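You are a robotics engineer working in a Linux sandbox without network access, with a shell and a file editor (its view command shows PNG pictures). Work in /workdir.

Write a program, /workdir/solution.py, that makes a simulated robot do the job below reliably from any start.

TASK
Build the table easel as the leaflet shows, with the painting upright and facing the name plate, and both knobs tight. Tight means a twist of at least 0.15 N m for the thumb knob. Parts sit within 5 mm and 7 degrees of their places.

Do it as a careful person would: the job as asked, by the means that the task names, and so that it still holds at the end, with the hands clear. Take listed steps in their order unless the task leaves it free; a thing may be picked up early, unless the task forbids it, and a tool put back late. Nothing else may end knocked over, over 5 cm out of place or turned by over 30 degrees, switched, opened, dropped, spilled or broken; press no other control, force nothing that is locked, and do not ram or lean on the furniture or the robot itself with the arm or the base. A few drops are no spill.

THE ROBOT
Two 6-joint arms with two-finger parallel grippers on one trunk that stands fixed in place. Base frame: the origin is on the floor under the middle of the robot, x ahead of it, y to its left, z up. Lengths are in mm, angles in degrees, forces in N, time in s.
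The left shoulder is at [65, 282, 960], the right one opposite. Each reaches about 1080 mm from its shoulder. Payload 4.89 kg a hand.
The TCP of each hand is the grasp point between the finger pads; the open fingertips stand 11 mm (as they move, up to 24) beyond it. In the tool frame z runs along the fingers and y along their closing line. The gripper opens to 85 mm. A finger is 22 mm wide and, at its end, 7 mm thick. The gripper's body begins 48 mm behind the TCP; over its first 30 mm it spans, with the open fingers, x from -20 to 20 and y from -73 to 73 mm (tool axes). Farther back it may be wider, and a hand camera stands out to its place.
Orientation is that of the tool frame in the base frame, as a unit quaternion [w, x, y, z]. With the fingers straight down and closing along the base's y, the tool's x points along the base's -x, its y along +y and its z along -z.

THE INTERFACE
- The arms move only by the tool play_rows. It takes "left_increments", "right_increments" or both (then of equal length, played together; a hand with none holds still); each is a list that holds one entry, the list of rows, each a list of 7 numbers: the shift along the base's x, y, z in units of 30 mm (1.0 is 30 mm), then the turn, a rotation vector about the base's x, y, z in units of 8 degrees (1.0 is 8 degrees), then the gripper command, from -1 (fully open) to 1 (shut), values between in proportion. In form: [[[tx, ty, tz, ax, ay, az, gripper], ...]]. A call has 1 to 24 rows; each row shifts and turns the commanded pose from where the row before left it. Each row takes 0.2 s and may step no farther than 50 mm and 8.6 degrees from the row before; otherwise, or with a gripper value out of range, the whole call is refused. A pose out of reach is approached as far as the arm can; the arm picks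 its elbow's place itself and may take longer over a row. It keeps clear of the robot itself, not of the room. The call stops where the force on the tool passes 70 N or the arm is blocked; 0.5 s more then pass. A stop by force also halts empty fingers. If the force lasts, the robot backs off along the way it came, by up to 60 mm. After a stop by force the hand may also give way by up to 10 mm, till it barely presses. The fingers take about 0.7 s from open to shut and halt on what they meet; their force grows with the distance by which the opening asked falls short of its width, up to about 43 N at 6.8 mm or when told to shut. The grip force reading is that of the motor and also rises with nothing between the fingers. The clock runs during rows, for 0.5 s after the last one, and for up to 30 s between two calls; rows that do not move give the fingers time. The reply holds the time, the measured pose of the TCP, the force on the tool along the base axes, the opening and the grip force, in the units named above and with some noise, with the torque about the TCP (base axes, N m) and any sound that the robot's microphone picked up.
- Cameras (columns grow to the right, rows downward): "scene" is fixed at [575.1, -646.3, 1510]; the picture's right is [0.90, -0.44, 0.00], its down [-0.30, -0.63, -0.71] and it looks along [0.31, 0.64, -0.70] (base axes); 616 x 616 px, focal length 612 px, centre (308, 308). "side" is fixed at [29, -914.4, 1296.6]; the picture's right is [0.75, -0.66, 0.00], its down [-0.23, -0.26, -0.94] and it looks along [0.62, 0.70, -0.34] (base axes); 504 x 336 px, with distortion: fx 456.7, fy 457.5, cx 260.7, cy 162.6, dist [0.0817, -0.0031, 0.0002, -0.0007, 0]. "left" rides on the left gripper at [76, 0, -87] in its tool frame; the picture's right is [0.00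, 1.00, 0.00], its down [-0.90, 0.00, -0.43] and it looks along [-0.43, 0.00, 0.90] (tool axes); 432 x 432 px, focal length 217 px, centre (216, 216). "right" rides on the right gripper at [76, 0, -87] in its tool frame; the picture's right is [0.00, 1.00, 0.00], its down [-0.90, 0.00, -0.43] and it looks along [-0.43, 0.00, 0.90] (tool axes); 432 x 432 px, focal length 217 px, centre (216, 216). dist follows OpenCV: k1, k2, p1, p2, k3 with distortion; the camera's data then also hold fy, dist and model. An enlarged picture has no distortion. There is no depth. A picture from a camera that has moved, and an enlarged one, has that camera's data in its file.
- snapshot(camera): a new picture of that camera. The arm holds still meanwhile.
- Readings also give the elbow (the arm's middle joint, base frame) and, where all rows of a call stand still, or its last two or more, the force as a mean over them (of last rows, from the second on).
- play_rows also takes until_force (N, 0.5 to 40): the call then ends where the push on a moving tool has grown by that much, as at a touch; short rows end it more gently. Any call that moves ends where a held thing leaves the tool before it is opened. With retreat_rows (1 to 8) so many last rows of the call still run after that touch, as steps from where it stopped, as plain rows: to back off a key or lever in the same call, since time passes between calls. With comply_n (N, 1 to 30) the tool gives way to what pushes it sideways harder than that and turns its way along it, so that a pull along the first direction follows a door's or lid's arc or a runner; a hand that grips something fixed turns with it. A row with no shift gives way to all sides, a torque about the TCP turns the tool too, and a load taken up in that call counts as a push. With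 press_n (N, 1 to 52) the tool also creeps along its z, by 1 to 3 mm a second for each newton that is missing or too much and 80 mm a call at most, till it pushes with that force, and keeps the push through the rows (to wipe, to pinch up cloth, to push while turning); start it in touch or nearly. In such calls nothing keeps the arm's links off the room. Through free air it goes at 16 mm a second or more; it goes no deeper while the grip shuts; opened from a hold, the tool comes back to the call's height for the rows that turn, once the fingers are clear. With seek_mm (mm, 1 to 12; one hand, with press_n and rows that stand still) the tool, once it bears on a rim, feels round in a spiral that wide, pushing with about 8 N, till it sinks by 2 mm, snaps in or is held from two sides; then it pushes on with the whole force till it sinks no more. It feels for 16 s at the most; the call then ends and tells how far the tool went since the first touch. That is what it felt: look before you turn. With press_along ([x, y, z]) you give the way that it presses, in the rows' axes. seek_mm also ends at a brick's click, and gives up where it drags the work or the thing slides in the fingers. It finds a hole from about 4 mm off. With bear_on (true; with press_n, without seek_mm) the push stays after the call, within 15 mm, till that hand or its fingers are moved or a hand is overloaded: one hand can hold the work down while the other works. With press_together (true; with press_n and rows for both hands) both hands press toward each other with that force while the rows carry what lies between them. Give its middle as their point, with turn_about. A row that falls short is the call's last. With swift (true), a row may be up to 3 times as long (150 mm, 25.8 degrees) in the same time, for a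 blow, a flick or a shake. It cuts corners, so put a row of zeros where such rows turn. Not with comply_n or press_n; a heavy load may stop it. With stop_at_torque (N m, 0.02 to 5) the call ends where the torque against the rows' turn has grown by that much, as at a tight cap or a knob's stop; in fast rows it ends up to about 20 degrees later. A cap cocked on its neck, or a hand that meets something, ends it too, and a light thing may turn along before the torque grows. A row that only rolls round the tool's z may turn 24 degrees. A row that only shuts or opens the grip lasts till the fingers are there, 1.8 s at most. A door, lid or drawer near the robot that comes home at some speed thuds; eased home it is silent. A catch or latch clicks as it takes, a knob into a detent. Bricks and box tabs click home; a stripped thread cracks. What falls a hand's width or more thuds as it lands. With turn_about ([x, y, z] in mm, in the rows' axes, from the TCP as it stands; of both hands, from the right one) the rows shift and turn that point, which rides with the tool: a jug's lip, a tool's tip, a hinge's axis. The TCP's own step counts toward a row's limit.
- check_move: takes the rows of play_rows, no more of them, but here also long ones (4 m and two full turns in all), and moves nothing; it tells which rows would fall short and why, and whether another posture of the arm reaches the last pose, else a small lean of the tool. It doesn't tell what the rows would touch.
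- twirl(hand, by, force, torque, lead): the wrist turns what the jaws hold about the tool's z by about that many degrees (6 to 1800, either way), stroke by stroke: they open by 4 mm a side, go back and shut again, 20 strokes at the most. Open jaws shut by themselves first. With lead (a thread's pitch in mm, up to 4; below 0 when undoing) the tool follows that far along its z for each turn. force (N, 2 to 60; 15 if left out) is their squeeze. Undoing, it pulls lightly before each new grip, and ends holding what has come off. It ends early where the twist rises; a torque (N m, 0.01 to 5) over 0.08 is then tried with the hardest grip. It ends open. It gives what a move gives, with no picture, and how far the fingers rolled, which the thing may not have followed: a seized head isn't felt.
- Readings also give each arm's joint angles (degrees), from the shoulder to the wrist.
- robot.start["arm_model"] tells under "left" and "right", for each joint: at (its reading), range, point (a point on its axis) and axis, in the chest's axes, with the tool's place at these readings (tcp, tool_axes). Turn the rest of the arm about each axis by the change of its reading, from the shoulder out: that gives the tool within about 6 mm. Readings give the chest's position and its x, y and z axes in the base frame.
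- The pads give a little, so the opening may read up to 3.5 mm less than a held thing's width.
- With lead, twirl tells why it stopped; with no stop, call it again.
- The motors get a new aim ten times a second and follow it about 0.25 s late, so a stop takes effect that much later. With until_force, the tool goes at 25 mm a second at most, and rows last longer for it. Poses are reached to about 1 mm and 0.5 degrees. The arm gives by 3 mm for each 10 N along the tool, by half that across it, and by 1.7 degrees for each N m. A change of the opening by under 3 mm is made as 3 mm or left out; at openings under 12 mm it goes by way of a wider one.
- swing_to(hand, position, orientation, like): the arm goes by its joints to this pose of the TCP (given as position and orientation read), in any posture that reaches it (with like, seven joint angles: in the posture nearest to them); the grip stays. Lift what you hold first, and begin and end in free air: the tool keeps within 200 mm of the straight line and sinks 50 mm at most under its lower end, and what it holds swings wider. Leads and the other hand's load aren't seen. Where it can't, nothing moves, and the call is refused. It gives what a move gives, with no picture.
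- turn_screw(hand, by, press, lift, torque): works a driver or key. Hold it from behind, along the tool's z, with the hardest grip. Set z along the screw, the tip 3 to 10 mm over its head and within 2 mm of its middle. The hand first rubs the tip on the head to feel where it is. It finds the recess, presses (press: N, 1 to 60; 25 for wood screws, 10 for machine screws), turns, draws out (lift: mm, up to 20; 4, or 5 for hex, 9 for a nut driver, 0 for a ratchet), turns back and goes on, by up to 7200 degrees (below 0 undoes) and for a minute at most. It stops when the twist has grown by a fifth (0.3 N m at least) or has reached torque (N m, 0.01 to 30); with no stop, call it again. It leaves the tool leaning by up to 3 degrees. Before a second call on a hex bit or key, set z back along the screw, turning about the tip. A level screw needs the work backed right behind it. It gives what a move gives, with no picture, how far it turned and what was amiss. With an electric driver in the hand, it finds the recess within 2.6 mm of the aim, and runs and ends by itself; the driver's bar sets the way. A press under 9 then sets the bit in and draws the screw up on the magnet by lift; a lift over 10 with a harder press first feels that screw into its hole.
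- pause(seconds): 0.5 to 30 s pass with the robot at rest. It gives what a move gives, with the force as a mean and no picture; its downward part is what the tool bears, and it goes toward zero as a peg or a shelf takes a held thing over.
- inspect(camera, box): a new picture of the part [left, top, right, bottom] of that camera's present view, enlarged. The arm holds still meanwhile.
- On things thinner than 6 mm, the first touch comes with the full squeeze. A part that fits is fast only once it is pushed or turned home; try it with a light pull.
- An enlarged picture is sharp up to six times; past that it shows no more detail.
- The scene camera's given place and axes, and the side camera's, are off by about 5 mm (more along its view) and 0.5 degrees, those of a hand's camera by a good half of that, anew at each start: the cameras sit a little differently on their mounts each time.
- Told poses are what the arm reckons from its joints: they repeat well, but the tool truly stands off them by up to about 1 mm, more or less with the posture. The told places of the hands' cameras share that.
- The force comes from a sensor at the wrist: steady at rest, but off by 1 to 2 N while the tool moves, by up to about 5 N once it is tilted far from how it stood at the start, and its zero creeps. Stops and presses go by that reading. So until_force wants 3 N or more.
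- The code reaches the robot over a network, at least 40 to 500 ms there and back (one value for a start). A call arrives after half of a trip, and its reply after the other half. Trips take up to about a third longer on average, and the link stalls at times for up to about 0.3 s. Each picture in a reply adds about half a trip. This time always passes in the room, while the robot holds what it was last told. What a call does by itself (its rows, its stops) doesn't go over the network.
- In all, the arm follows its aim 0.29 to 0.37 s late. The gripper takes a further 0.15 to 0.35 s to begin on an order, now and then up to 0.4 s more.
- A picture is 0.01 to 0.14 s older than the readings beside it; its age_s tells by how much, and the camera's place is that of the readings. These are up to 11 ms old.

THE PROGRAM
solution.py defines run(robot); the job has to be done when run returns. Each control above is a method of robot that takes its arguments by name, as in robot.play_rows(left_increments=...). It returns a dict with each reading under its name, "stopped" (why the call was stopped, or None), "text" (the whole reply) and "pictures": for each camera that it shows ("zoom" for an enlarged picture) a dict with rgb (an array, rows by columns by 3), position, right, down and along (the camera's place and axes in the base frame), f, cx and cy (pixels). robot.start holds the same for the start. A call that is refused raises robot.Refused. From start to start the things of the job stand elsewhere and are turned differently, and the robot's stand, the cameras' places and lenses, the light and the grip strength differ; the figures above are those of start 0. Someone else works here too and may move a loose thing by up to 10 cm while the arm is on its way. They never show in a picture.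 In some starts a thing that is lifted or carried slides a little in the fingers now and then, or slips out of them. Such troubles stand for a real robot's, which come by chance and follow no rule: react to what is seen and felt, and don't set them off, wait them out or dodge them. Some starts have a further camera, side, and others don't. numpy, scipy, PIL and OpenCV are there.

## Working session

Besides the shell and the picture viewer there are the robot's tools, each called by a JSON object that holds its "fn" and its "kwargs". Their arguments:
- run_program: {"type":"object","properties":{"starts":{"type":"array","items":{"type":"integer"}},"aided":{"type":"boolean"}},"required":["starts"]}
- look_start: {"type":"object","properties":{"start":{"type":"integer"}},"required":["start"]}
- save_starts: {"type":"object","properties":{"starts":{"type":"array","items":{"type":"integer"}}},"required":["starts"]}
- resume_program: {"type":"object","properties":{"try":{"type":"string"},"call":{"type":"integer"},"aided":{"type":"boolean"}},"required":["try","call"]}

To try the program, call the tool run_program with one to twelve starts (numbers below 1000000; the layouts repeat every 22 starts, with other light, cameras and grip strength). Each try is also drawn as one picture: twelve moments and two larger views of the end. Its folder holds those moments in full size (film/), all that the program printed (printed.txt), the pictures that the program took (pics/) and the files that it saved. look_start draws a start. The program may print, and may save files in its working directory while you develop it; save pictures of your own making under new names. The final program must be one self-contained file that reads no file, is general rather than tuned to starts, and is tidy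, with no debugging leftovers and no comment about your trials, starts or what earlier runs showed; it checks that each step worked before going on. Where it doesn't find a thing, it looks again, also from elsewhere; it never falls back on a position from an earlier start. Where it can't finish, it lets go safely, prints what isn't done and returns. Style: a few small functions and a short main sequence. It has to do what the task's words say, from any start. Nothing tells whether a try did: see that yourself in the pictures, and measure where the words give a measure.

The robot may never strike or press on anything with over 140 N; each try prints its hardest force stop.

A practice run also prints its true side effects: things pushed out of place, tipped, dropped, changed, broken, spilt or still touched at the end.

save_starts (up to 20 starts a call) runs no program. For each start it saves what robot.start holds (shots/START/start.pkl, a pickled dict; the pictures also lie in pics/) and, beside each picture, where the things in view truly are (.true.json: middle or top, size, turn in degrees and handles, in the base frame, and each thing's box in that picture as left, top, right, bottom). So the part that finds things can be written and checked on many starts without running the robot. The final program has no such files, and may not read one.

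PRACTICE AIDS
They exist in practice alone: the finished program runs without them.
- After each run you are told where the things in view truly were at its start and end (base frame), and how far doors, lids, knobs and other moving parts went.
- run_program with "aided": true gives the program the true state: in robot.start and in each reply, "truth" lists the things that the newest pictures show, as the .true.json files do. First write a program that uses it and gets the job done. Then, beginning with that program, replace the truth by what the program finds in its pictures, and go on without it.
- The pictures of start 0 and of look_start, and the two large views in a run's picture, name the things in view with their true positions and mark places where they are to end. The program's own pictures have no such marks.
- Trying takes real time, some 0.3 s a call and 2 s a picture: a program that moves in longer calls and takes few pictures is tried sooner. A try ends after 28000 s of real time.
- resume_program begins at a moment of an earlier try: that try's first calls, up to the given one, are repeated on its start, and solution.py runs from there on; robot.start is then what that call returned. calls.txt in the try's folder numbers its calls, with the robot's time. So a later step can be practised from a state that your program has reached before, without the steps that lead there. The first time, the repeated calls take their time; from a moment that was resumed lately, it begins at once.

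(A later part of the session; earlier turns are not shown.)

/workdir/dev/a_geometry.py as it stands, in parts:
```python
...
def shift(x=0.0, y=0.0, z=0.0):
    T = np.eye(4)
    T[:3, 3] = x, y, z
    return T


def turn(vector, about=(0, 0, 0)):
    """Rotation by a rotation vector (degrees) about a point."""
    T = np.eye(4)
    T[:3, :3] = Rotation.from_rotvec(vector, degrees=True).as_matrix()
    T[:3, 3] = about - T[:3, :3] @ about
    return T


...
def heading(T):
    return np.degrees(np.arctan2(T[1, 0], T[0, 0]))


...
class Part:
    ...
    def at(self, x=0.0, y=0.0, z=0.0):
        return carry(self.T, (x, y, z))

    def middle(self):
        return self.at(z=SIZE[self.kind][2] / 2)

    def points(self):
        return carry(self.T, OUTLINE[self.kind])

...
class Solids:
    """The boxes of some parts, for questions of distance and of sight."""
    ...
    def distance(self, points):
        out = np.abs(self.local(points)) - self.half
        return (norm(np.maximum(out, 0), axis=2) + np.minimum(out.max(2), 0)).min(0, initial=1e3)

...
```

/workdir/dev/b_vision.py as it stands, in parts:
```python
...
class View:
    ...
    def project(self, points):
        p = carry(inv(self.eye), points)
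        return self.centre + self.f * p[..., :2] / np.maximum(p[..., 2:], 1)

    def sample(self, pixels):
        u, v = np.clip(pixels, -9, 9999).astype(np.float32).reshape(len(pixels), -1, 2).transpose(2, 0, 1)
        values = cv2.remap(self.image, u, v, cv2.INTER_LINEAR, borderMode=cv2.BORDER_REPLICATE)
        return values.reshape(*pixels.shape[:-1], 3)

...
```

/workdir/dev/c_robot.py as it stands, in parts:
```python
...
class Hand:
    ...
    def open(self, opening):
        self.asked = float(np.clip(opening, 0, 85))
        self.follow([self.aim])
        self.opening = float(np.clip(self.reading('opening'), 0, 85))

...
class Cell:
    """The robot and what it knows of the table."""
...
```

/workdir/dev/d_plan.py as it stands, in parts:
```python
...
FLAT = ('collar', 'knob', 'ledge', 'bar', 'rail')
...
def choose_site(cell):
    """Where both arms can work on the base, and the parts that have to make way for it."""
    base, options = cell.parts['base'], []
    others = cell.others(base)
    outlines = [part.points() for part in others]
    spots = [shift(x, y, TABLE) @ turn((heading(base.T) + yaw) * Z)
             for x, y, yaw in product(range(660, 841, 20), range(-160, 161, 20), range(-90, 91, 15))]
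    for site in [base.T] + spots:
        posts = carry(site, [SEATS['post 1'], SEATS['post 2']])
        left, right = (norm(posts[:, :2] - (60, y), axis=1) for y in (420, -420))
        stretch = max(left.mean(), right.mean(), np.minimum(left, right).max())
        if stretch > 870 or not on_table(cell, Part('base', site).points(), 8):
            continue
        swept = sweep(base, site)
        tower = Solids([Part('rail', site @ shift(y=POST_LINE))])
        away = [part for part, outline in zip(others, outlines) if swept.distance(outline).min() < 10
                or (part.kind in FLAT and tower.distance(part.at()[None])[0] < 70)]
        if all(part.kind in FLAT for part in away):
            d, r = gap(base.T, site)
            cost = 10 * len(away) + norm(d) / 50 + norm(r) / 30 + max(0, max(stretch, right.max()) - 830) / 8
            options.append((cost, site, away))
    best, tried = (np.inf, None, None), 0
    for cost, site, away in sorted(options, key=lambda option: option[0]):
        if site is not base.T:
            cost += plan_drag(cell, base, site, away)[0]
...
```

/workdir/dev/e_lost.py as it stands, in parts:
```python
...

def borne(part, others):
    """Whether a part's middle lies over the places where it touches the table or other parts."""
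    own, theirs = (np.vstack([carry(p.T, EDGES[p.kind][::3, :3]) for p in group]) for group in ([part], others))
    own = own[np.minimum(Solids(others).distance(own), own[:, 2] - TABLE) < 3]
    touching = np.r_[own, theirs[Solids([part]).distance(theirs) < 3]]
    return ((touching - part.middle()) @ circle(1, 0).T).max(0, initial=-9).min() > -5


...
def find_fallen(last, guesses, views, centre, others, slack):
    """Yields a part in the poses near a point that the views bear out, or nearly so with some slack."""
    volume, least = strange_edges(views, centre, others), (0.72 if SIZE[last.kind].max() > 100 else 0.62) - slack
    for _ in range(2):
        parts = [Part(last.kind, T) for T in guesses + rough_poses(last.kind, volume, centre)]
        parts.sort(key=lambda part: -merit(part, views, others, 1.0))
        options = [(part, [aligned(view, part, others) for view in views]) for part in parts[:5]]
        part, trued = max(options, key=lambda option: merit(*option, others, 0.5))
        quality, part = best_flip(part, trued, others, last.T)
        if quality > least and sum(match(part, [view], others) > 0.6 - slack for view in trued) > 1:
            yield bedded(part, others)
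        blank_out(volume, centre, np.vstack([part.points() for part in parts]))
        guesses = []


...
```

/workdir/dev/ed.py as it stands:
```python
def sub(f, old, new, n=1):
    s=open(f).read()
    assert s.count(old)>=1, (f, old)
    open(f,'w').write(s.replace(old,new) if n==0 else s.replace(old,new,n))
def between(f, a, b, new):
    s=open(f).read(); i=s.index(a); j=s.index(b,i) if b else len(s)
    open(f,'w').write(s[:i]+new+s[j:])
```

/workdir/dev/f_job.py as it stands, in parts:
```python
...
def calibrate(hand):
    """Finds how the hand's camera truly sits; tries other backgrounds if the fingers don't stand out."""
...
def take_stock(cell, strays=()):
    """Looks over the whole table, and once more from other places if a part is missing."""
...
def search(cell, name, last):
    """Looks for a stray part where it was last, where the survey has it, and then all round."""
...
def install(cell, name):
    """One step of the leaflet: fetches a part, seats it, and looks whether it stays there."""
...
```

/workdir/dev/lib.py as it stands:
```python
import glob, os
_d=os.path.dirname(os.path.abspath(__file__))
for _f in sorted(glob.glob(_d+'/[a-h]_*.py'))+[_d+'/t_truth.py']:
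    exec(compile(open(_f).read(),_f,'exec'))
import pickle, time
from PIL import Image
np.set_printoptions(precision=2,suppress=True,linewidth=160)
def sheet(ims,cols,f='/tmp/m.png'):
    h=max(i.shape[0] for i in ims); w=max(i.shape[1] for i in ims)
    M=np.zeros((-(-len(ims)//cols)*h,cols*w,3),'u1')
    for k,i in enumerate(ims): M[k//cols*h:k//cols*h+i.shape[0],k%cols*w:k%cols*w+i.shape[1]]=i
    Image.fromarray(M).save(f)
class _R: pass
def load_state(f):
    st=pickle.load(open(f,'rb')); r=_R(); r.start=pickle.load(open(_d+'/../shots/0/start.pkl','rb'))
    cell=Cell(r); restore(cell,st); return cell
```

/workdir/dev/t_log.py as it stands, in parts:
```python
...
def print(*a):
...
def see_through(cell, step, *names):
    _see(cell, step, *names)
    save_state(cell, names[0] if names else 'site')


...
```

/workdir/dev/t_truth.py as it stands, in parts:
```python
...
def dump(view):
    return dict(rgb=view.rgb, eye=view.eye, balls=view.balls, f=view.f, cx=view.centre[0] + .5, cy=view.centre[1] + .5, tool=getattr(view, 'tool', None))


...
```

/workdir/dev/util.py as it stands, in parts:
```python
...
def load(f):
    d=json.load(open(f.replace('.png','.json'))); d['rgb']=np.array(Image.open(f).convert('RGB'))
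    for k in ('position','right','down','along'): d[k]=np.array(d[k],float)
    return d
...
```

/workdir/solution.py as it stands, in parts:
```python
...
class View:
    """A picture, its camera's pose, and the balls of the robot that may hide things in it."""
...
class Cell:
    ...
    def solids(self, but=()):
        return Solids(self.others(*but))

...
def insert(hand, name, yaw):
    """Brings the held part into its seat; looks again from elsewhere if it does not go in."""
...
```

```bash
cd /workdir/dev; cat c_robot.py; cat t_resume.py t_job.py build.sh
```

```text
# ---------------------------------------------------------------- the hands

def camera_pose(picture):
    T = shift(*picture['position'])
    T[:3, :3] = Rotation.from_matrix(np.c_[picture['right'], picture['down'], picture['along']]).as_matrix()
    return T


class Hand:
    """One arm with its gripper and camera."""

    def __init__(self, cell, name, side):
        self.cell, self.name, self.side = cell, name, side
        self.aim = self.pose()                                  # the commanded pose
        self.opening, self.asked = 85.0, 85.0
        self.held = self.hold = None                            # a part, and its pose in the tool frame
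        self.source = None                                      # where the held part came from
        self.picture = cell.robot.start['pictures'][name]
        self.mount = inv(self.aim) @ camera_pose(self.picture)  # the camera as told
        self.lens = self.mount                                  # the camera as calibrated
        self.home = tool((440, side * 400, 1060))

    def reading(self, what):
        return self.cell.readings[f'{self.name}_{what}']

    def pose(self):
        T = shift(*self.reading('position'))
        T[:3, :3] = Rotation.from_quat(np.roll(self.reading('orientation'), -1)).as_matrix()
        return T

    def balls(self, T=None, opening=None):
        """The balls of gripper, wrist and forearm with the tool at T; None if out of reach."""
        q = joints(self.side, self.aim if T is None else T)
        if q is None and T is not None:
            return None
        balls = placed(self.aim if T is None else T, gripper(self.opening if opening is None else opening))
        return balls if q is None else np.r_[balls, links(self.side, q)[1]]

    def occluders(self, T):
        """The gripper's balls that stand before its own camera."""
        balls = gripper(self.opening)
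        return placed(T, balls[norm(balls[:, :3] - self.lens[:3, 3], axis=1) > 45])

    def room(self, T, solids, opening=None, load=None):
        """The least distance of the arm at T, and of its load (tool frame), from the solids."""
        balls = self.balls(T, opening)
        if balls is None:
            return -1e3
        if load is not None:
            balls = np.r_[balls, np.c_[carry(T, load), np.zeros(len(load))]]
        return solids.clearance(balls, TABLE - 4)

    def note(self, reply):
        self.cell.readings.update(reply)
        if self.held:
            self.held.T = self.pose() @ self.hold
        return reply['stopped']

    def play(self, path, options):
        """Plays the rows of one call, from the path's first pose on, and tells why they stopped early, if they did."""
        rows = [[*(d / 30).tolist(), *(r / 8).tolist(), 1 - self.asked / 42.5] for d, r in map(gap, path, path[1:])]
        stopped = self.note(self.cell.robot.play_rows(**{f'{self.name}_increments': [rows]}, **options)) or ''
        d, r = gap(path[-1], self.pose())
        if not stopped and not options and (norm(d) > 10 or norm(r) > 5):
            stopped = 'fell short'
        self.aim = self.pose() if stopped or 'press_n' in options else path[-1]
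        if "row's line" in stopped:
            way = path[-1][:3, 3] - path[0][:3, 3]
            self.aim = shift(*way * (way @ (self.aim - path[0])[:3, 3]) / (way @ way)) @ path[0]
        if self.held and ('left the tool' in stopped or self.reading('opening') < self.opening - 3.5):
            self.slipped()
        return stopped

    def follow(self, poses, rest=0, **options):
        """Goes through these poses and tells why it stopped early, if it did. An empty hand has nothing to lose."""
        poses = list(poses) + [poses[-1] if poses else self.aim] * rest
        while poses:
            stopped, done = self.play([self.aim] + poses[:24], options), 24
            if 'left the tool' in stopped:
                done = np.argmin([norm((T - self.aim)[:3, 3]) for T in poses[:24]]) + 1
            elif stopped:
                return stopped
            poses = poses[done:] and line(self.aim, poses[done], 47, 8.4) + poses[done + 1:]
        return None

    def slipped(self):
        """Gives the load up for lost, unless the fingers have caught it again by its top."""
        part, self.held = self.held, None
        self.follow([], rest=4)
        self.opening = max(0.0, float(self.reading('opening')))
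        if self.opening > 2.5:
            top = carry(self.aim, fingertip(self.opening) * Z)[2] + 10
            self.held, self.hold = part, inv(self.aim) @ shift(z=top - part.points()[:, 2].max()) @ part.T
        raise Trouble(f'the {part.kind} slipped in the fingers', part)

    def move(self, T, step=40.0, rest=0):
        """Goes straight to T."""
        self.glide(line(self.aim, T, step), rest)

    def glide(self, poses, rest=0):
        stopped = self.follow(poses, rest)
        if stopped:
            raise Trouble(f'the {self.name} hand {stopped}')

    def open(self, opening):
        self.asked = float(np.clip(opening, 0, 85))
        self.follow([self.aim])
        self.opening = float(np.clip(self.reading('opening'), 0, 85))

    def raised(self, T, height):
        """Joint angles for T lifted by this much, and drawn in as far as the reach demands."""
        inward = (60, self.side * 420, T[2, 3]) - T[:3, 3]
        for pull in (*range(0, 260, 20), -20, -40, -60):
            q = joints(self.side, shift(*height * Z + pull * inward / norm(inward)) @ T)
            if q is not None:
                return q
        return joints(self.side, shift(z=height) @ T, anyhow=True)

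    def route(self, goal):
        """Poses that lead to the goal, over the lowest height that clears everything."""
        solids = self.cell.solids(but=[self.held])
        load = carry(self.hold, OUTLINE[self.held.kind]) if self.held else None
        ends = [self.room(T, solids, load=load) for T in (self.aim, goal)]
        best = (-1e9, None)
        for height in (0, 830, 880, 930, 980, 1030, 1080, 1130, 1180):
            stops = [self.raised(T, max(0, h - T[2, 3])) for T, h in
                     ((self.aim, 0), (self.aim, height), (goal, height), (goal, 0))]
            path = []
            for a, b in zip(stops, stops[1:]):
                n = int(np.abs((b - a) * (1000, 900, 600, 400, 400, 200)).sum() / 22) + 1
                path += [links(self.side, a + (b - a) * k / n)[0] for k in range(1, n + 1)]
            spare = min(self.room(T, solids, load=load) - min(25, *(end - 2 + 0.25 * norm((T - E)[:3, 3])
                        for end, E in zip(ends, (self.aim, goal)))) for T in path)
            best = max(best, (spare, path), key=lambda option: option[0])
            if spare >= 0:
                break
        rows = [self.aim]
        for T, following in zip(best[1], best[1][1:]):
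            d, r = gap(rows[-1], following)
            if norm(d) > 44 or norm(r) > 8:
                rows += line(rows[-1], T, 46, 8.3)
        return rows[1:] + line(rows[-1], goal, 46, 8.3)

    def travel(self, goal, rest=0):
        """Goes to the goal through free air, with the other hand at home."""
        for other in self.cell.hands:
            if other is not self and goal is not self.home and norm((other.aim - other.home)[:3, 3]) > 5:
                other.travel(other.home)
        for _ in range(3):
            if (stopped := self.follow(self.route(goal), rest)) != 'fell short':
                break
        if stopped:
            raise Trouble(f'the {self.name} hand {stopped}')
        d, r = gap(self.aim, self.pose())
        if rest and (norm(d) > 1.5 or norm(r) > 0.6):
            self.aim = self.pose()
            self.move(goal, rest=rest)

    def look(self, points=None, margin=0.0):
        """A picture from the hand's camera, enlarged to these points if any are given.

        It is placed by the arm's own reading, so that what is seen and what is reached for share one frame.
        """
        box = window(self.picture, self.aim @ self.lens, points, margin)
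        picture = self.cell.robot.inspect(camera=self.name, box=box)['pictures']['zoom']
        T = camera_pose(picture) @ inv(self.mount)
        T[:3, 3] = self.reading('position')
        view = View(picture, T @ self.lens, self.occluders(T))
        view.tool = T
        return view


def window(picture, eye, points, margin):
    """The square of a camera's picture that holds these points and a margin (mm) around them."""
    size = picture['rgb'].shape[0]
    if points is None:
        return [0, 0, size, size]
    p = carry(inv(eye), points)
    pixels = np.clip((picture['cx'], picture['cy']) + picture['f'] * p[:, :2] / np.maximum(p[:, 2:], 1), 0, size)
    side = int(np.clip(np.ptp(pixels, axis=0).max() + 2 * margin * picture['f'] / p[:, 2].mean(), size / 5, size))
    left, top = np.clip((pixels.min(0) + pixels.max(0) - side) / 2, 0, size - side).astype(int).tolist()
    return [left, top, left + side, top + side]


class Cell:
    """The robot and what it knows of the table."""

    def __init__(self, robot):
        self.robot, self.readings = robot, dict(robot.start)
        self.parts, self.seated, self.table = {}, [], None
        self.hands = [Hand(self, 'left', 1), Hand(self, 'right', -1)]

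    def others(self, *but):
        return [part for part in self.parts.values() if part not in but]

    def solids(self, but=()):
        return Solids(self.others(*but))

    def look(self, points=None, margin=0.0):
        """A picture from the scene camera, enlarged to these points if any are given."""
        start = self.robot.start['pictures']['scene']
        box = window(start, camera_pose(start), points, margin)
        picture = self.robot.inspect(camera='scene', box=box)['pictures']['zoom']
        return View(picture, camera_pose(picture), np.vstack([hand.balls() for hand in self.hands]))


def run(robot):
    st = pickle.load(open('/workdir/runs/' + RESUME, 'rb'))
    robot = Spy(robot)
    DEV['calls'] = st['calls']
    robot.start = st.get('start') or pickle.load(open('/workdir/shots/0/start.pkl', 'rb'))
    cell = DEV['cell'] = Cell(robot)
    restore(cell, st)
    cell.readings.update(robot.pause(seconds=0.5))
    try:
        job(cell)
    except Trouble as e:
        print('TROUBLE', e)
    finally:
        pickle.dump(DEV['fits'], open('fits.pkl', 'wb'))


_run, _Cell = run, Cell


class Cell(_Cell):
    def __init__(self, robot):
        super().__init__(robot)
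        DEV['cell'] = self


def run(robot):
    try:
        _run(Spy(robot))
    except BaseException:
        import traceback
        print(traceback.format_exc())
        raise
    finally:
        pickle.dump(DEV['fits'], open('fits.pkl', 'wb'))
#!/bin/bash
cd /workdir/dev; cat [a-h]_*.py "$@" > ../solution.py; python -m py_compile ../solution.py && wc -l ../solution.py
```

```bash
cd /workdir; for s in 196 198; do echo == $s; awk '{printf "%s:%s%s ", $1,$2,substr($4,1,1)}' runs/040_start$s/calls.txt | cut -c1-2200; echo; done; sed -n 1,400p dev/b_vision.py | grep -n "def \|class " ; grep -n "class View" -A42 dev/b_vision.py; grep -n "^def match" -A22 dev/b_vision.py; grep -n "^def lying" -A10 dev/b_vision.py; grep -n "def upright" -A4 dev/a_geometry.py
```

```text
== 196
1:3.0p 2:6.5p 3:7.0i 4:9.8p 5:10.3i 6:13.2p 7:13.7i 8:17.5p 9:20.6p 10:21.1i 11:24.0p 12:24.5i 13:27.4p 14:27.9i 15:61.6p 16:66.0p 17:66.4i 18:68.9p 19:69.4i 20:71.4p 21:73.7p 22:76.2p 23:78.1p 24:81.3p 25:81.7i 26:84.4p 27:87.1p 28:89.0p 29:90.6p 30:94.7p 31:95.1i 32:97.5p 33:97.9i 34:103.3p 35:105.3p 36:106.5p 37:107.8p 38:111.0p 39:111.4i 40:114.4p 41:114.8i 42:117.8p 43:118.2i 44:122.0p 45:125.2p 46:125.6i 47:128.5p 48:128.9i 49:131.9p 50:132.4i 51:162.5p 52:167.4p 53:167.8i 54:170.4p 55:170.9i 56:172.9p 57:175.0p 58:177.5p 59:182.3p 60:185.5p 61:186.8p 62:188.7p 63:189.1i 64:194.7p 65:195.1i 66:197.5p 67:197.9i 68:199.8p 69:201.9p 70:203.8p 71:205.8p 72:209.1p 73:209.5i 74:210.2i 75:211.0i 76:213.4p 77:214.9p 78:216.6p 79:219.6p 80:220.0i 81:222.8p 82:224.4p 83:226.1p 84:226.5i 85:230.3p 86:232.0p 87:232.4i 88:234.8p 89:235.3i 90:237.1p 91:239.2p 92:241.0p 93:242.8p 94:246.6p 95:248.4p 96:253.2p 97:255.5p 98:256.8p 99:258.1p 100:261.2p 101:261.6i 102:264.6p 103:265.0i 104:267.9p 105:268.4i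 106:272.1p 107:275.3p 108:275.8i 109:278.7p 110:279.1i 111:282.6p 112:283.1i 113:304.9p 114:305.4i 115:309.2p 116:309.7i 117:314.6p 118:316.2p 119:316.7i 120:320.0p 121:324.1p 122:324.6i 123:358.5p 124:359.0i 125:363.0p 126:363.4i 127:367.2p 128:372.6p 129:373.1i 130:378.3p 131:381.6p 132:382.1i 133:415.2p 134:418.8p 135:419.2i 136:422.6p 137:428.4p 138:428.8i 139:434.4p 140:438.4p 141:438.8i 142:442.6p 143:446.8p 144:447.2i 145:481.0p 146:485.2p 147:485.7i 148:489.8p 149:494.6p 150:495.0i 151:499.6p 152:504.0p 153:504.4i 154:510.6p 155:511.1i 156:544.7p 157:545.2i 158:548.9p 159:549.4i 160:552.7p 161:557.3p 162:557.8i 163:562.2p 164:564.5p 165:565.0i 166:597.0p 167:600.8p 168:601.2i 169:605.0p 170:605.5i 171:609.2p 172:609.7i 173:612.7p 174:613.2i 175:646.2p 176:646.7i 177:650.6p 178:655.0p 179:655.4i 180:658.6p 181:659.1i 182:661.8p 183:665.6p 184:666.1i 185:699.8p 186:700.3i 187:704.2p 188:708.0p 189:708.4i 190:712.0p 191:715.8p 192:716.2i 193:719.0p 194:719.5i 195:753.8p 196:754.3i 197:757.9p 198:758.3i 199:762.4p 200:767.2p 201:767.6i 202:772.2p 203:772.7i 204:806.4p 205:811.8p 206:813.5p 207:814.0i 208:819.2p 209:822.8p 210:823.3i 211:826.4p 212:826.9i 213:830.7p 21

== 198
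1:2.6p 2:4.7p 3:4.8i 4:7.3p 5:7.3i 6:9.7p 7:9.8i 8:13.1p 9:15.8p 10:15.9i 11:18.3p 12:18.3i 13:20.7p 14:20.8i 15:53.9p 16:57.5p 17:57.6i 18:59.3p 19:59.4i 20:60.6p 21:62.3p 22:64.3p 23:65.8p 24:68.2p 25:68.3i 26:69.7p 27:71.9p 28:73.2p 29:74.3p 30:80.0p 31:80.0i 32:81.9p 33:81.9i 34:83.5p 35:85.2p 36:87.3p 37:91.3p 38:93.9p 39:94.8p 40:96.4p 41:96.4i 42:100.6p 43:100.7i 44:102.6p 45:102.6i 46:104.0p 47:105.7p 48:107.3p 49:108.8p 50:112.7p 51:112.8i 52:112.9i 53:113.5i 54:115.4p 55:116.5p 56:117.8p 57:120.4p 58:120.4i 59:122.5p 60:123.9p 61:125.2p 62:125.2i 63:127.2p 64:128.5p 65:129.8p 66:129.9i 67:132.0p 68:133.3p 69:134.7p 70:136.0p 71:136.1i 72:139.5p 73:139.6i 74:141.4p 75:141.5i 76:142.9p 77:144.7p 78:146.1p 79:147.6p 80:149.6p 81:151.3p 82:155.4p 83:157.1p 84:158.1p 85:159.0p 86:161.8p 87:161.8i 88:164.2p 89:164.2i 90:166.6p 91:166.7i 92:169.9p 93:172.7p 94:172.8i 95:175.1p 96:175.2i 97:177.6p 98:177.7i 99:196.2p 100:200.2p 101:200.3i 102:203.2p 103:203.2i 104:206.5p 105:207.8p 106:207.8i 107:211.5p 108:215.7p 109:215.8i 110:249.5p 111:253.1p 112:253.2i 113:255.6p 114:255.7i 115:258.9p 116:260.2p 117:260.3i 118:265.5p 119:265.6i 120:293.0p 121:293.1i 122:296.3p 123:296.4i 124:299.8p 125:299.8i 126:302.0p 127:302.1i 128:336.7p 129:336.7i 130:341.0p 131:345.2p 132:345.3i 133:348.5p 134:348.6i 135:351.2p 136:355.4p 137:355.4i 138:388.8p 139:388.9i 140:392.0p 141:392.1i 142:397.7p 143:398.6p 144:400.1p 145:400.2i 146:403.6p 147:403.7i 148:436.8p 149:436.9i 150:440.1p 151:440.2i 152:443.4p 153:443.4i 154:447.9p 155:453.0p 156:453.0i 157:487.6p 158:492.2p 159:492.3i 160:494.6p 161:494.7i 162:497.7p 163:497.7i 164:500.9p 165:501.0i 166:535.2p 167:535.2i 168:537.4p 169:537.5i 170:540.5p 171:540.6i 172:543.0p 173:543.0i 174:575.8p 175:579.2p 176:579.2i 177:582.3p 178:587.3p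 179:587.4i 180:589.8p 181:589.9i 182:593.1p 183:596.1p 184:596.2i 185:628.7p 186:631.1p 187:631.1i 188:634.4p 189:634.4i 190:639.4p 191:639.5i 192:642.7p 193:642.8i 194:676.1p 195:676.2i 196:678.2p 197:678.3i 198:680.7p 199:680.8i 200:684.0p 201:684.1i 202:716.8p 203:721.3p 204:721.4i 205:725.4p 206:729.9p 207:730.0i 208:734.1p 209:738.3p 210:738.4i 211:742.2p 212:745.9p 213:745.9i 214:779.1p 21

5:class View:
8:    def __init__(self, picture, eye, balls):
13:    def image(self):
16:    def project(self, points):
20:    def sample(self, pixels):
25:    def shows(self, points, border=5):
36:def visible_edges(part, view, others):
50:def edge_profiles(part, views, others, reach, most=800):
72:def edge_offsets(profiles, width):
84:def say(gains):
91:def best_steps(part, views, others, freedoms):
115:def match(part, views, others, freedoms=None):
125:def fit(part, views, others, freedoms, tries=4, noise=2.0):
150:def lying(part, mm=8.0, degrees=5.0, tilt=0.3, height=0.3):
157:def true_lens(picture, mount):
5:class View:
6-    """A picture, its camera's pose, and the balls of the robot that may hide things in it."""
7-
8-    def __init__(self, picture, eye, balls):
9-        self.rgb, self.eye, self.balls = picture['rgb'], eye, balls
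10-        self.f, self.centre = picture['f'], np.array([picture['cx'], picture['cy']]) - 0.5
11-
12-    @cached_property
13-    def image(self):
14-        return 16 * np.sqrt(self.rgb.astype(np.float32) + 8)
15-
16-    def project(self, points):
17-        p = carry(inv(self.eye), points)
18-        return self.centre + self.f * p[..., :2] / np.maximum(p[..., 2:], 1)
19-
20-    def sample(self, pixels):
21-        u, v = np.clip(pixels, -9, 9999).astype(np.float32).reshape(len(pixels), -1, 2).transpose(2, 0, 1)
22-        values = cv2.remap(self.image, u, v, cv2.INTER_LINEAR, borderMode=cv2.BORDER_REPLICATE)
23-        return values.reshape(*pixels.shape[:-1], 3)
24-
25-    def shows(self, points, border=5):
26-        """Which points lie in the picture and not behind the robot."""
27-        pixels = self.project(points)
28-        inside = ((pixels > border) & (pixels < np.array(self.rgb.shape[1::-1]) - border)).all(1)
29-        rays, balls = points[inside] - self.eye[:3, 3], self.balls[:, :3] - self.eye[:3, 3]
30-        along = np.clip(rays @ balls.T, 0, (rays ** 2).sum(1, keepdims=True)) / norm(rays, axis=1, keepdims=True)
31-        miss = (balls ** 2).sum(1) - 2 * along * (rays @ balls.T) / norm(rays, axis=1, keepdims=True) + along ** 2
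32-        inside[inside] = (miss > (self.balls[:, 3] + 1) ** 2).all(1)
33-        return inside
34-
35-
36-def visible_edges(part, view, others):
37-    """Points, some 2 pixels apart, and directions of those edges of a part that the view shows."""
38-    samples, eye = EDGES[part.kind], view.eye[:3, 3]
39-    sight = carry(inv(part.T), eye) - samples[:, :3]
40-    one, two = ((samples[:, k:k + 3] * sight).sum(1) / norm(sight, axis=1) for k in (6, 9))
41-    samples = samples[(one * two < 0) | ((np.minimum(one, two) > 0.2) & (samples[:, 12] == 0))]
42-    points, directions = carry(part.T, samples[:, :3]), samples[:, 3:6] @ part.T[:3, :3].T
43-    run = np.cumsum(np.minimum(norm(view.project(points + directions) - view.project(points), axis=1), 2))
44-    seen = np.diff(run // 2, prepend=0) > 0
45-    seen[seen] = view.shows(points[seen])
46-    seen[seen] = ~Solids([part, *others]).hide(eye, points[seen])
47-    return points[seen], directions[seen]
115:def match(part, views, others, freedoms=None):
116-    """The share of a part's visible edges that the views show where they should be."""
117-    gains, profiles = edge_profiles(part, views, others, 9)
118-    if len(gains) < 8:
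119-        return 0.0
120-    offsets, trust = edge_offsets(profiles, 1.5)
121-    weights = None if freedoms is None else say(gains @ freedoms.T)
122-    return np.average((trust > 0.12) / (1 + (offsets / 1.3) ** 6), weights=weights)
123-
124-
125-def fit(part, views, others, freedoms, tries=4, noise=2.0):
126-    """Moves a part onto its edges in the views, and gives its match there.
127-
128-    freedoms are twists, each as large as its doubt; noise is the doubt of an edge point in pixels.
129-    """
130-    freedoms, best = np.array(freedoms), (0.0, 0.0, part.T)
131-    for moved in islice(best_steps(part, views, others, freedoms), tries):
132-        guess = Part(part.kind, flow(moved @ freedoms) @ part.T)
133-        moved = moved + 0.3 * next(best_steps(guess, views, others, 0.3 * freedoms), 0)
134-        for width in (4.0, 3.0, 2.0, 2.0, 1.5):
135-            guess.T = flow(moved @ freedoms) @ part.T
136-            gains, profiles = edge_profiles(guess, views, others, 9)
137-            offsets, trust = edge_offsets(profiles, width)
150:def lying(part, mm=8.0, degrees=5.0, tilt=0.3, height=0.3):
151-    """Freedoms of a part that rests on something level: the doubts of place, turn, tilt and height."""
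152-    foot = part.at()
153-    return [twist(mm * X), twist(mm * Y), twist(axis=degrees * Z, about=part.middle()), twist(height * Z),
154-            twist(axis=tilt * X, about=foot), twist(axis=tilt * Y, about=foot)]
155-
156-
157-def true_lens(picture, mount):
158-    """Where a hand's camera truly sits in the tool frame, from how it sees the open fingers."""
159-    view, fingers = View(picture, mount, np.zeros((0, 4))), Part('fingers', np.eye(4))
160-    fit(fingers, [view], [], [twist(mm) for mm in (7 * X, 5 * Y, 9 * Z)])
67:def upright(T):
68-    return T[2, 2] > 0.9995
69-
70-
71-def over(T, height):
```

View /workdir/runs/040_start187/film.png

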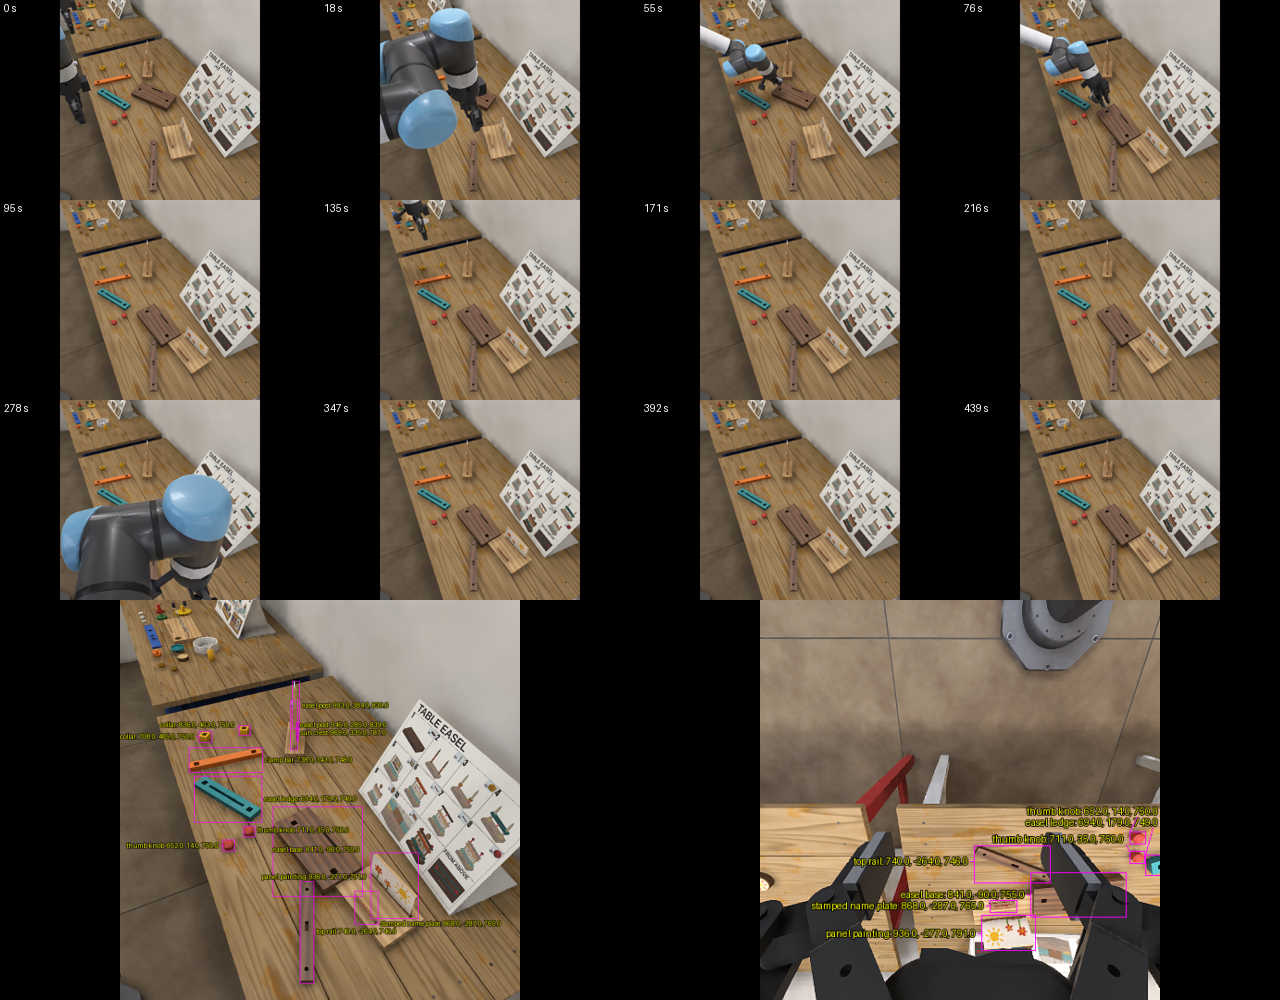

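View /workdir/runs/040_start198/film.png

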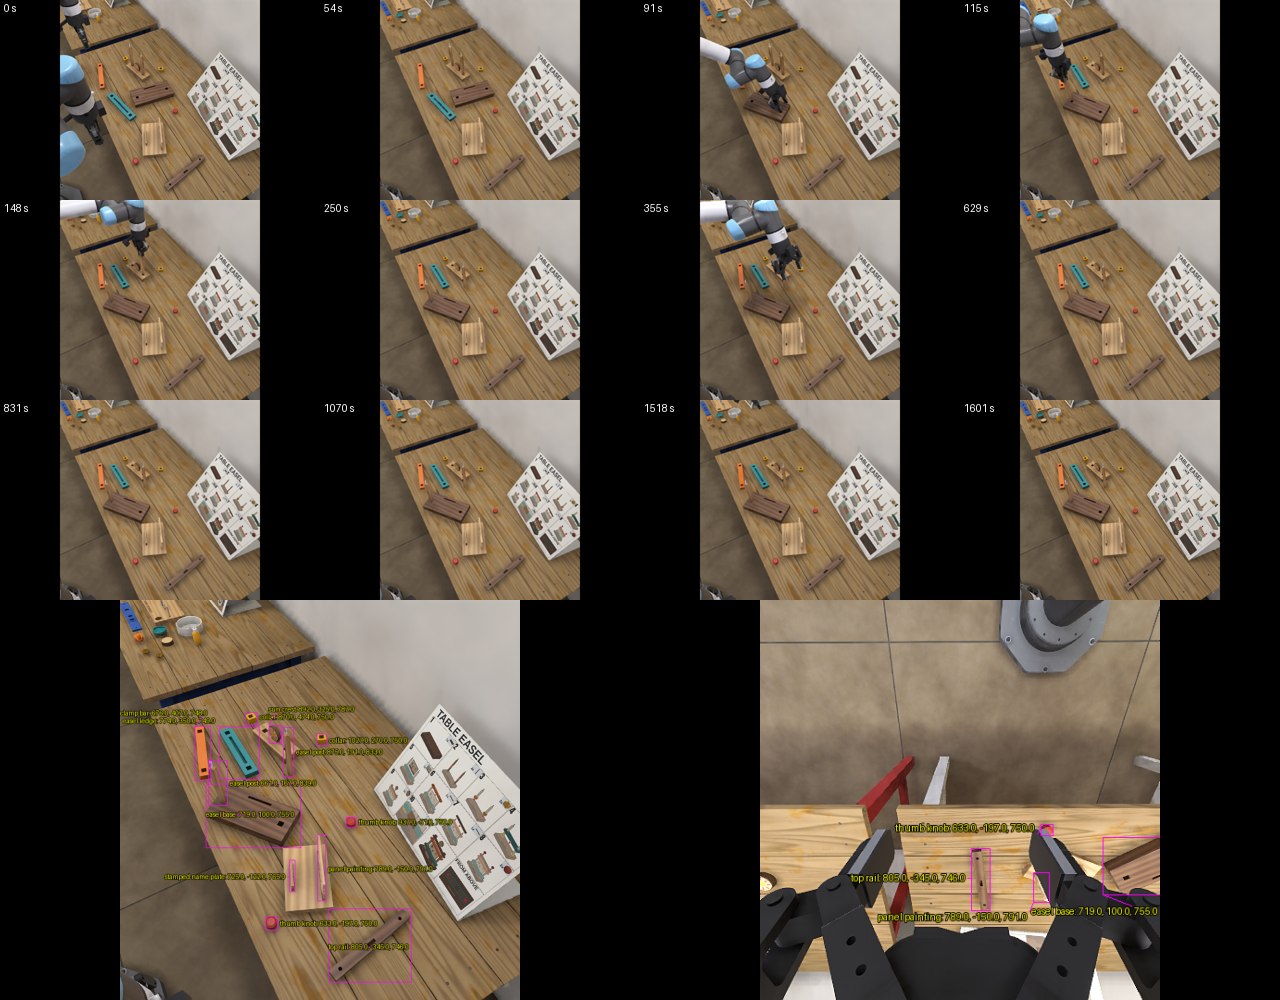

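```bash
cd /workdir/dev; python - <<'E'
from ed import sub
sub('e_lost.py','''def borne(part, others):''','''def standing_posts(views, centre, others):
    """Poses of a post on its end near a point: where the views show two edges that rise from the table."""
    steps, scores = np.arange(-140, 141, 2.5), []
    feet = centre + np.array([[(x, y, 0) for y in steps] for x in steps])
    for view in views:
        across = np.cross(feet - view.eye[:3, 3] + 0.01 * X, Z)
        across /= norm(across, axis=2, keepdims=True)
        stripes = np.array([[view.sample(view.project(feet + z * Z + d * across)) for z in range(15, 140, 15)]
                            for d in (-11.5, -8.5, -5.5, 5.5, 8.5, 11.5)])
        edges = np.median(norm(np.diff(stripes, axis=0), axis=-1), axis=1)
        scores.append(np.minimum(edges[:2].max(0), edges[3:].max(0)))
    score = np.mean(np.log(np.add(scores, 2)), axis=0)
    score[Solids(others).distance(feet.reshape(-1, 3) + 60 * Z).reshape(score.shape) < 12] = 0
    for _ in range(3):
        foot = feet[np.unravel_index(score.argmax(), score.shape)]
        score[norm(feet - foot, axis=2) < 12] = 0
        yield from (shift(*foot) @ turn(yaw * Z) for yaw in (0, 30, 60))


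def borne(part, others):''')
sub('e_lost.py','''    for _ in range(2):
        parts = [Part(last.kind, T) for T in guesses''','''    if last.kind == 'post':
        guesses = [*guesses, *standing_posts(views, centre, others)]
    for _ in range(2):
        parts = [Part(last.kind, T) for T in guesses''')
sub('d_plan.py','''    outlines = [part.points() for part in others]
    spots''','''    outlines = [part.points() for part in others]
    margins = [10 if part.kind in FLAT else min(10, Solids([base]).distance(part.points()).min() - 2)
               for part in others]
    spots''')
sub('d_plan.py','''        away = [part for part, outline in zip(others, outlines) if swept.distance(outline).min() < 10
''','''        away = [part for part, outline, margin in zip(others, outlines, margins)
                if swept.distance(outline).min() < margin
''')
E
cat > t_now.py <<'E'


import pickle, time
_ff, _n = find_fallen, [0]


def find_fallen(last, guesses, views, centre, others, slack):
    _n[0] += 1
    pickle.dump(([(v.rgb, v.eye, v.balls, v.f, v.centre) for v in views], centre, last.T, guesses,
                 [(p.kind, p.T) for p in others]), open(f'ff{_n[0]}.pkl', 'wb'))
    print('peaks', [np.round(T[:2, 3]) for T in standing_posts(views, centre, others)][::3], centre)
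    if _n[0] > 3:
        raise SystemExit
    for part in _ff(last, guesses, views, centre, others, slack):
        print('found', np.round(part.middle(), 1), np.round(part.T[2, :3], 4), heading(part.T))
        yield part


class W:
    def __init__(self, r):
        self.r = r
        pics = {c: r.snapshot(camera=c)['pictures'][c] for c in ('left', 'right', 'scene')}
        self.start = {**r.pause(seconds=0.5), 'pictures': pics}

    def __getattr__(self, k):
        return getattr(self.r, k)


def run(robot):
    t = robot.start['time_s']
    cell = Cell(W(robot))
    for hand in cell.hands:
        calibrate(hand)
    try:
        if t < 100:
            take_stock(cell)
            site, away = choose_site(cell)
            print('site', site[:2, 3], heading(site), [p.kind for p in away])
            see_through(cell, place_base)
            print('base', cell.parts['base'].at(), heading(cell.parts['base'].T))
            return
        cell.seated = ['post 1']
        take_stock(cell, ['post 2'])
        search(cell, 'post 2', Part('post', shift(*((850, 140, 800) if t < 200 else (775, -5, 800)))))
        install(cell, 'post 2')
        print('seated', cell.seated)
    except (Trouble, SystemExit) as e:
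        print('TROUBLE', e)
E
./build.sh t_now.py
```

```text
2035 ../solution.py
```

{"fn": "resume_program", "kwargs": {"try": "040_start198", "call": 85}}

```text
start 198: the program ran to its end; ended at 295 s after 55 calls; force stops 0; side effects: none; picture: runs/041_start198/film.png
truly, at the start (base frame, mm): easel base middle [882.0, 116.0, 755.0], turned 172.0 degrees; easel post middle [880.0, 378.0, 839.0], turned -78.0 degrees; collar middle [870.0, 474.0, 750.0], turned -88.0 degrees; easel post middle [903.0, 271.0, 839.0], turned -78.0 degrees; collar middle [1027.0, 270.0, 750.0], turned 158.0 degrees; easel ledge middle [695.0, 127.0, 749.0], turned -77.0 degrees; panel painting middle [789.0, -150.0, 791.0], turned -114.0 degrees; clamp bar middle [676.0, 407.0, 748.0], turned 75.0 degrees; top rail middle [805.0, -345.0, 746.0], turned 9.0 degrees; sun crest middle [892.0, 325.0, 787.0], turned -78.0 degrees; stamped name plate middle [725.0, -122.0, 765.0], turned -114.0 degrees; thumb knob middle [937.0, -51.0, 750.0], turned -79.0 degrees; thumb knob middle [633.0, -197.0, 750.0], turned -1.0 degrees; panel block middle [757.0, -136.0, 749.0], turned -114.0 degrees; post block middle [892.0, 325.0, 753.0], turned -78.0 degrees
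truly, at the end (base frame, mm): easel base middle [719.0, 100.0, 755.0], turned 127.0 degrees; easel post middle [661.0, 167.0, 839.0], turned -143.0 degrees; collar middle [870.0, 474.0, 750.0], turned -88.0 degrees; easel post middle [765.0, 25.0, 839.0], turned -143.0 degrees; collar middle [1027.0, 270.0, 750.0], turned 158.0 degrees; easel ledge middle [774.0, 350.0, 749.0], turned -90.0 degrees; panel painting middle [789.0, -150.0, 791.0], turned -114.0 degrees; clamp bar middle [676.0, 407.0, 748.0], turned 75.0 degrees; top rail middle [805.0, -345.0, 746.0], turned 9.0 degrees; sun crest middle [892.0, 325.0, 787.0], turned -78.0 degrees; stamped name plate middle [725.0, -122.0, 765.0], turned -114.0 degrees; thumb knob middle [937.0, -51.0, 750.0], turned -79.0 degrees; thumb knob middle [633.0, -197.0, 750.0], turned -1.0 degrees; panel block middle [757.0, -136.0, 749.0], turned -114.0 degrees; post block middle [892.0, 325.0, 753.0], turned -78.0 degrees
peaks [array([878., 188.]), array([742., 148.]), array([860., 198.])] [850. 140. 740.]
found [875.7 189.9 833. ] [-0.  0.  1.] -9.910009343590469
peaks [array([876., 190.]), array([853., 195.]), array([888., 188.])] [875.73157304 190.0500199  740.        ]
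found [875.7 189.6 833. ] [0. 0. 1.] 80.28463270376885
seated ['post 1', 'post 2']
```

{"fn": "resume_program", "kwargs": {"try": "040_start187", "call": 35}}

```text
start 187: the program ran to its end; ended at 177 s after 43 calls; force stops 0; side effects: none; picture: runs/042_start187/film.png
truly, at the start (base frame, mm): easel base middle [904.0, 98.0, 755.0], turned 124.0 degrees; easel post middle [993.0, 384.0, 839.0], turned -116.0 degrees; collar middle [708.0, 485.0, 750.0], turned 49.0 degrees; easel post middle [945.0, 285.0, 839.0], turned -116.0 degrees; collar middle [836.0, 463.0, 750.0], turned 58.0 degrees; easel ledge middle [694.0, 179.0, 749.0], turned -62.0 degrees; panel painting middle [921.0, -220.0, 791.0], turned -103.0 degrees; clamp bar middle [738.0, 343.0, 748.0], turned 174.0 degrees; top rail middle [740.0, -264.0, 746.0], turned 65.0 degrees; sun crest middle [969.0, 335.0, 787.0], turned -116.0 degrees; stamped name plate middle [853.0, -205.0, 765.0], turned -103.0 degrees; thumb knob middle [711.0, 35.0, 750.0], turned -177.0 degrees; thumb knob middle [652.0, 14.0, 750.0], turned -131.0 degrees
truly, at the end (base frame, mm): easel base middle [722.0, -87.0, 755.0], turned 43.0 degrees; easel post middle [993.0, 384.0, 839.0], turned -116.0 degrees; collar middle [708.0, 485.0, 750.0], turned 49.0 degrees; easel post middle [945.0, 285.0, 839.0], turned -116.0 degrees; collar middle [836.0, 463.0, 750.0], turned 58.0 degrees; easel ledge middle [694.0, 179.0, 749.0], turned -62.0 degrees; panel painting middle [936.0, -281.0, 791.0], turned -80.0 degrees; clamp bar middle [738.0, 343.0, 748.0], turned 174.0 degrees; top rail middle [726.0, -275.0, 746.0], turned 150.0 degrees; sun crest middle [969.0, 335.0,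 787.0], turned -116.0 degrees; stamped name plate middle [867.0, -293.0, 765.0], turned -81.0 degrees; thumb knob middle [711.0, 35.0, 750.0], turned -177.0 degrees; thumb knob middle [652.0, 14.0, 750.0], turned -131.0 degrees; panel block middle [902.0, -288.0, 749.0], turned -81.0 degrees; leaflet middle [1131.0, -163.0, 873.0], turned -92.0 degrees
site [720. -80.] 38.54907022574154 ['rail']
base [721.14491793 -86.56883125 739.84448062] 42.3980947981748
```

```bash
cd /workdir/dev; python - <<'E'
from ed import sub
sub('e_lost.py','''    steps, scores = np.arange(-140, 141, 2.5), []
''','''    steps, solids, scores = np.arange(-140, 141, 2.5), Solids(others), []
''')
sub('e_lost.py','''    score[Solids(others).distance(feet''','''    score[solids.distance(feet''')
sub('e_lost.py','''        yield from (shift(*foot) @ turn(yaw * Z) for yaw in (0, 30, 60))
''','''        height = np.flatnonzero(solids.distance(foot + np.outer(range(50), Z)) < 0.5).max(initial=0)
        yield from (shift(*foot + height * Z) @ turn(yaw * Z) for yaw in (0, 30, 60))
''')
E
./build.sh; python /tmp/unused.py; awk 'length>120' ../solution.py
cat > /tmp/sp.py <<'E'
import sys,os; sys.path.insert(0,'/workdir/dev'); os.chdir('/workdir/dev')
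from lib import *
for k in (1,2):
    vs,centre,lastT,guesses,oth=pickle.load(open(f'../runs/041_start198/ff{k}.pkl','rb'))
    views=[View({'rgb':r,'f':f,'cx':c[0]+.5,'cy':c[1]+.5},e,b) for r,e,b,f,c in vs]
    others=[Part(a,T) for a,T in oth]; t=time.time()
    print([np.round(T[:3,3]) for T in standing_posts(views,centre,others)][::3],time.time()-t)
E
timeout 60 python /tmp/sp.py; cd /workdir; cp solution.py sol_v5.py; diff sol_v4.py solution.py
```

```text
1988 ../solution.py
undefined set()
[array([878., 188., 740.]), array([742., 148., 771.]), array([860., 198., 740.])] 0.2511420249938965
[array([876., 190., 740.]), array([853., 195., 740.]), array([888., 188., 740.])] 0.21989178657531738
874a875,876
>     margins = [10 if part.kind in FLAT else min(10, Solids([base]).distance(part.points()).min() - 2)
>                for part in others]
885c887,888
<         away = [part for part, outline in zip(others, outlines) if swept.distance(outline).min() < 10
---
>         away = [part for part, outline, margin in zip(others, outlines, margins)
>                 if swept.distance(outline).min() < margin
1294a1298,1317
> def standing_posts(views, centre, others):
>     """Poses of a post on its end near a point: where the views show two edges that rise from the table."""
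>     steps, solids, scores = np.arange(-140, 141, 2.5), Solids(others), []
>     feet = centre + np.array([[(x, y, 0) for y in steps] for x in steps])
>     for view in views:
>         across = np.cross(feet - view.eye[:3, 3] + 0.01 * X, Z)
>         across /= norm(across, axis=2, keepdims=True)
>         stripes = np.array([[view.sample(view.project(feet + z * Z + d * across)) for z in range(15, 140, 15)]
>                             for d in (-11.5, -8.5, -5.5, 5.5, 8.5, 11.5)])
>         edges = np.median(norm(np.diff(stripes, axis=0), axis=-1), axis=1)
>         scores.append(np.minimum(edges[:2].max(0), edges[3:].max(0)))
>     score = np.mean(np.log(np.add(scores, 2)), axis=0)
>     score[solids.distance(feet.reshape(-1, 3) + 60 * Z).reshape(score.shape) < 12] = 0
>     for _ in range(3):
>         foot = feet[np.unravel_index(score.argmax(), score.shape)]
>         score[norm(feet - foot, axis=2) < 12] = 0
>         height = np.flatnonzero(solids.distance(foot + np.outer(range(50), Z)) < 0.5).max(initial=0)
>         yield from (shift(*foot + height * Z) @ turn(yaw * Z) for yaw in (0, 30, 60))
> 
> 
1374a1398,1399
>     if last.kind == 'post':
>         guesses = [*guesses, *standing_posts(views, centre, others)]
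```

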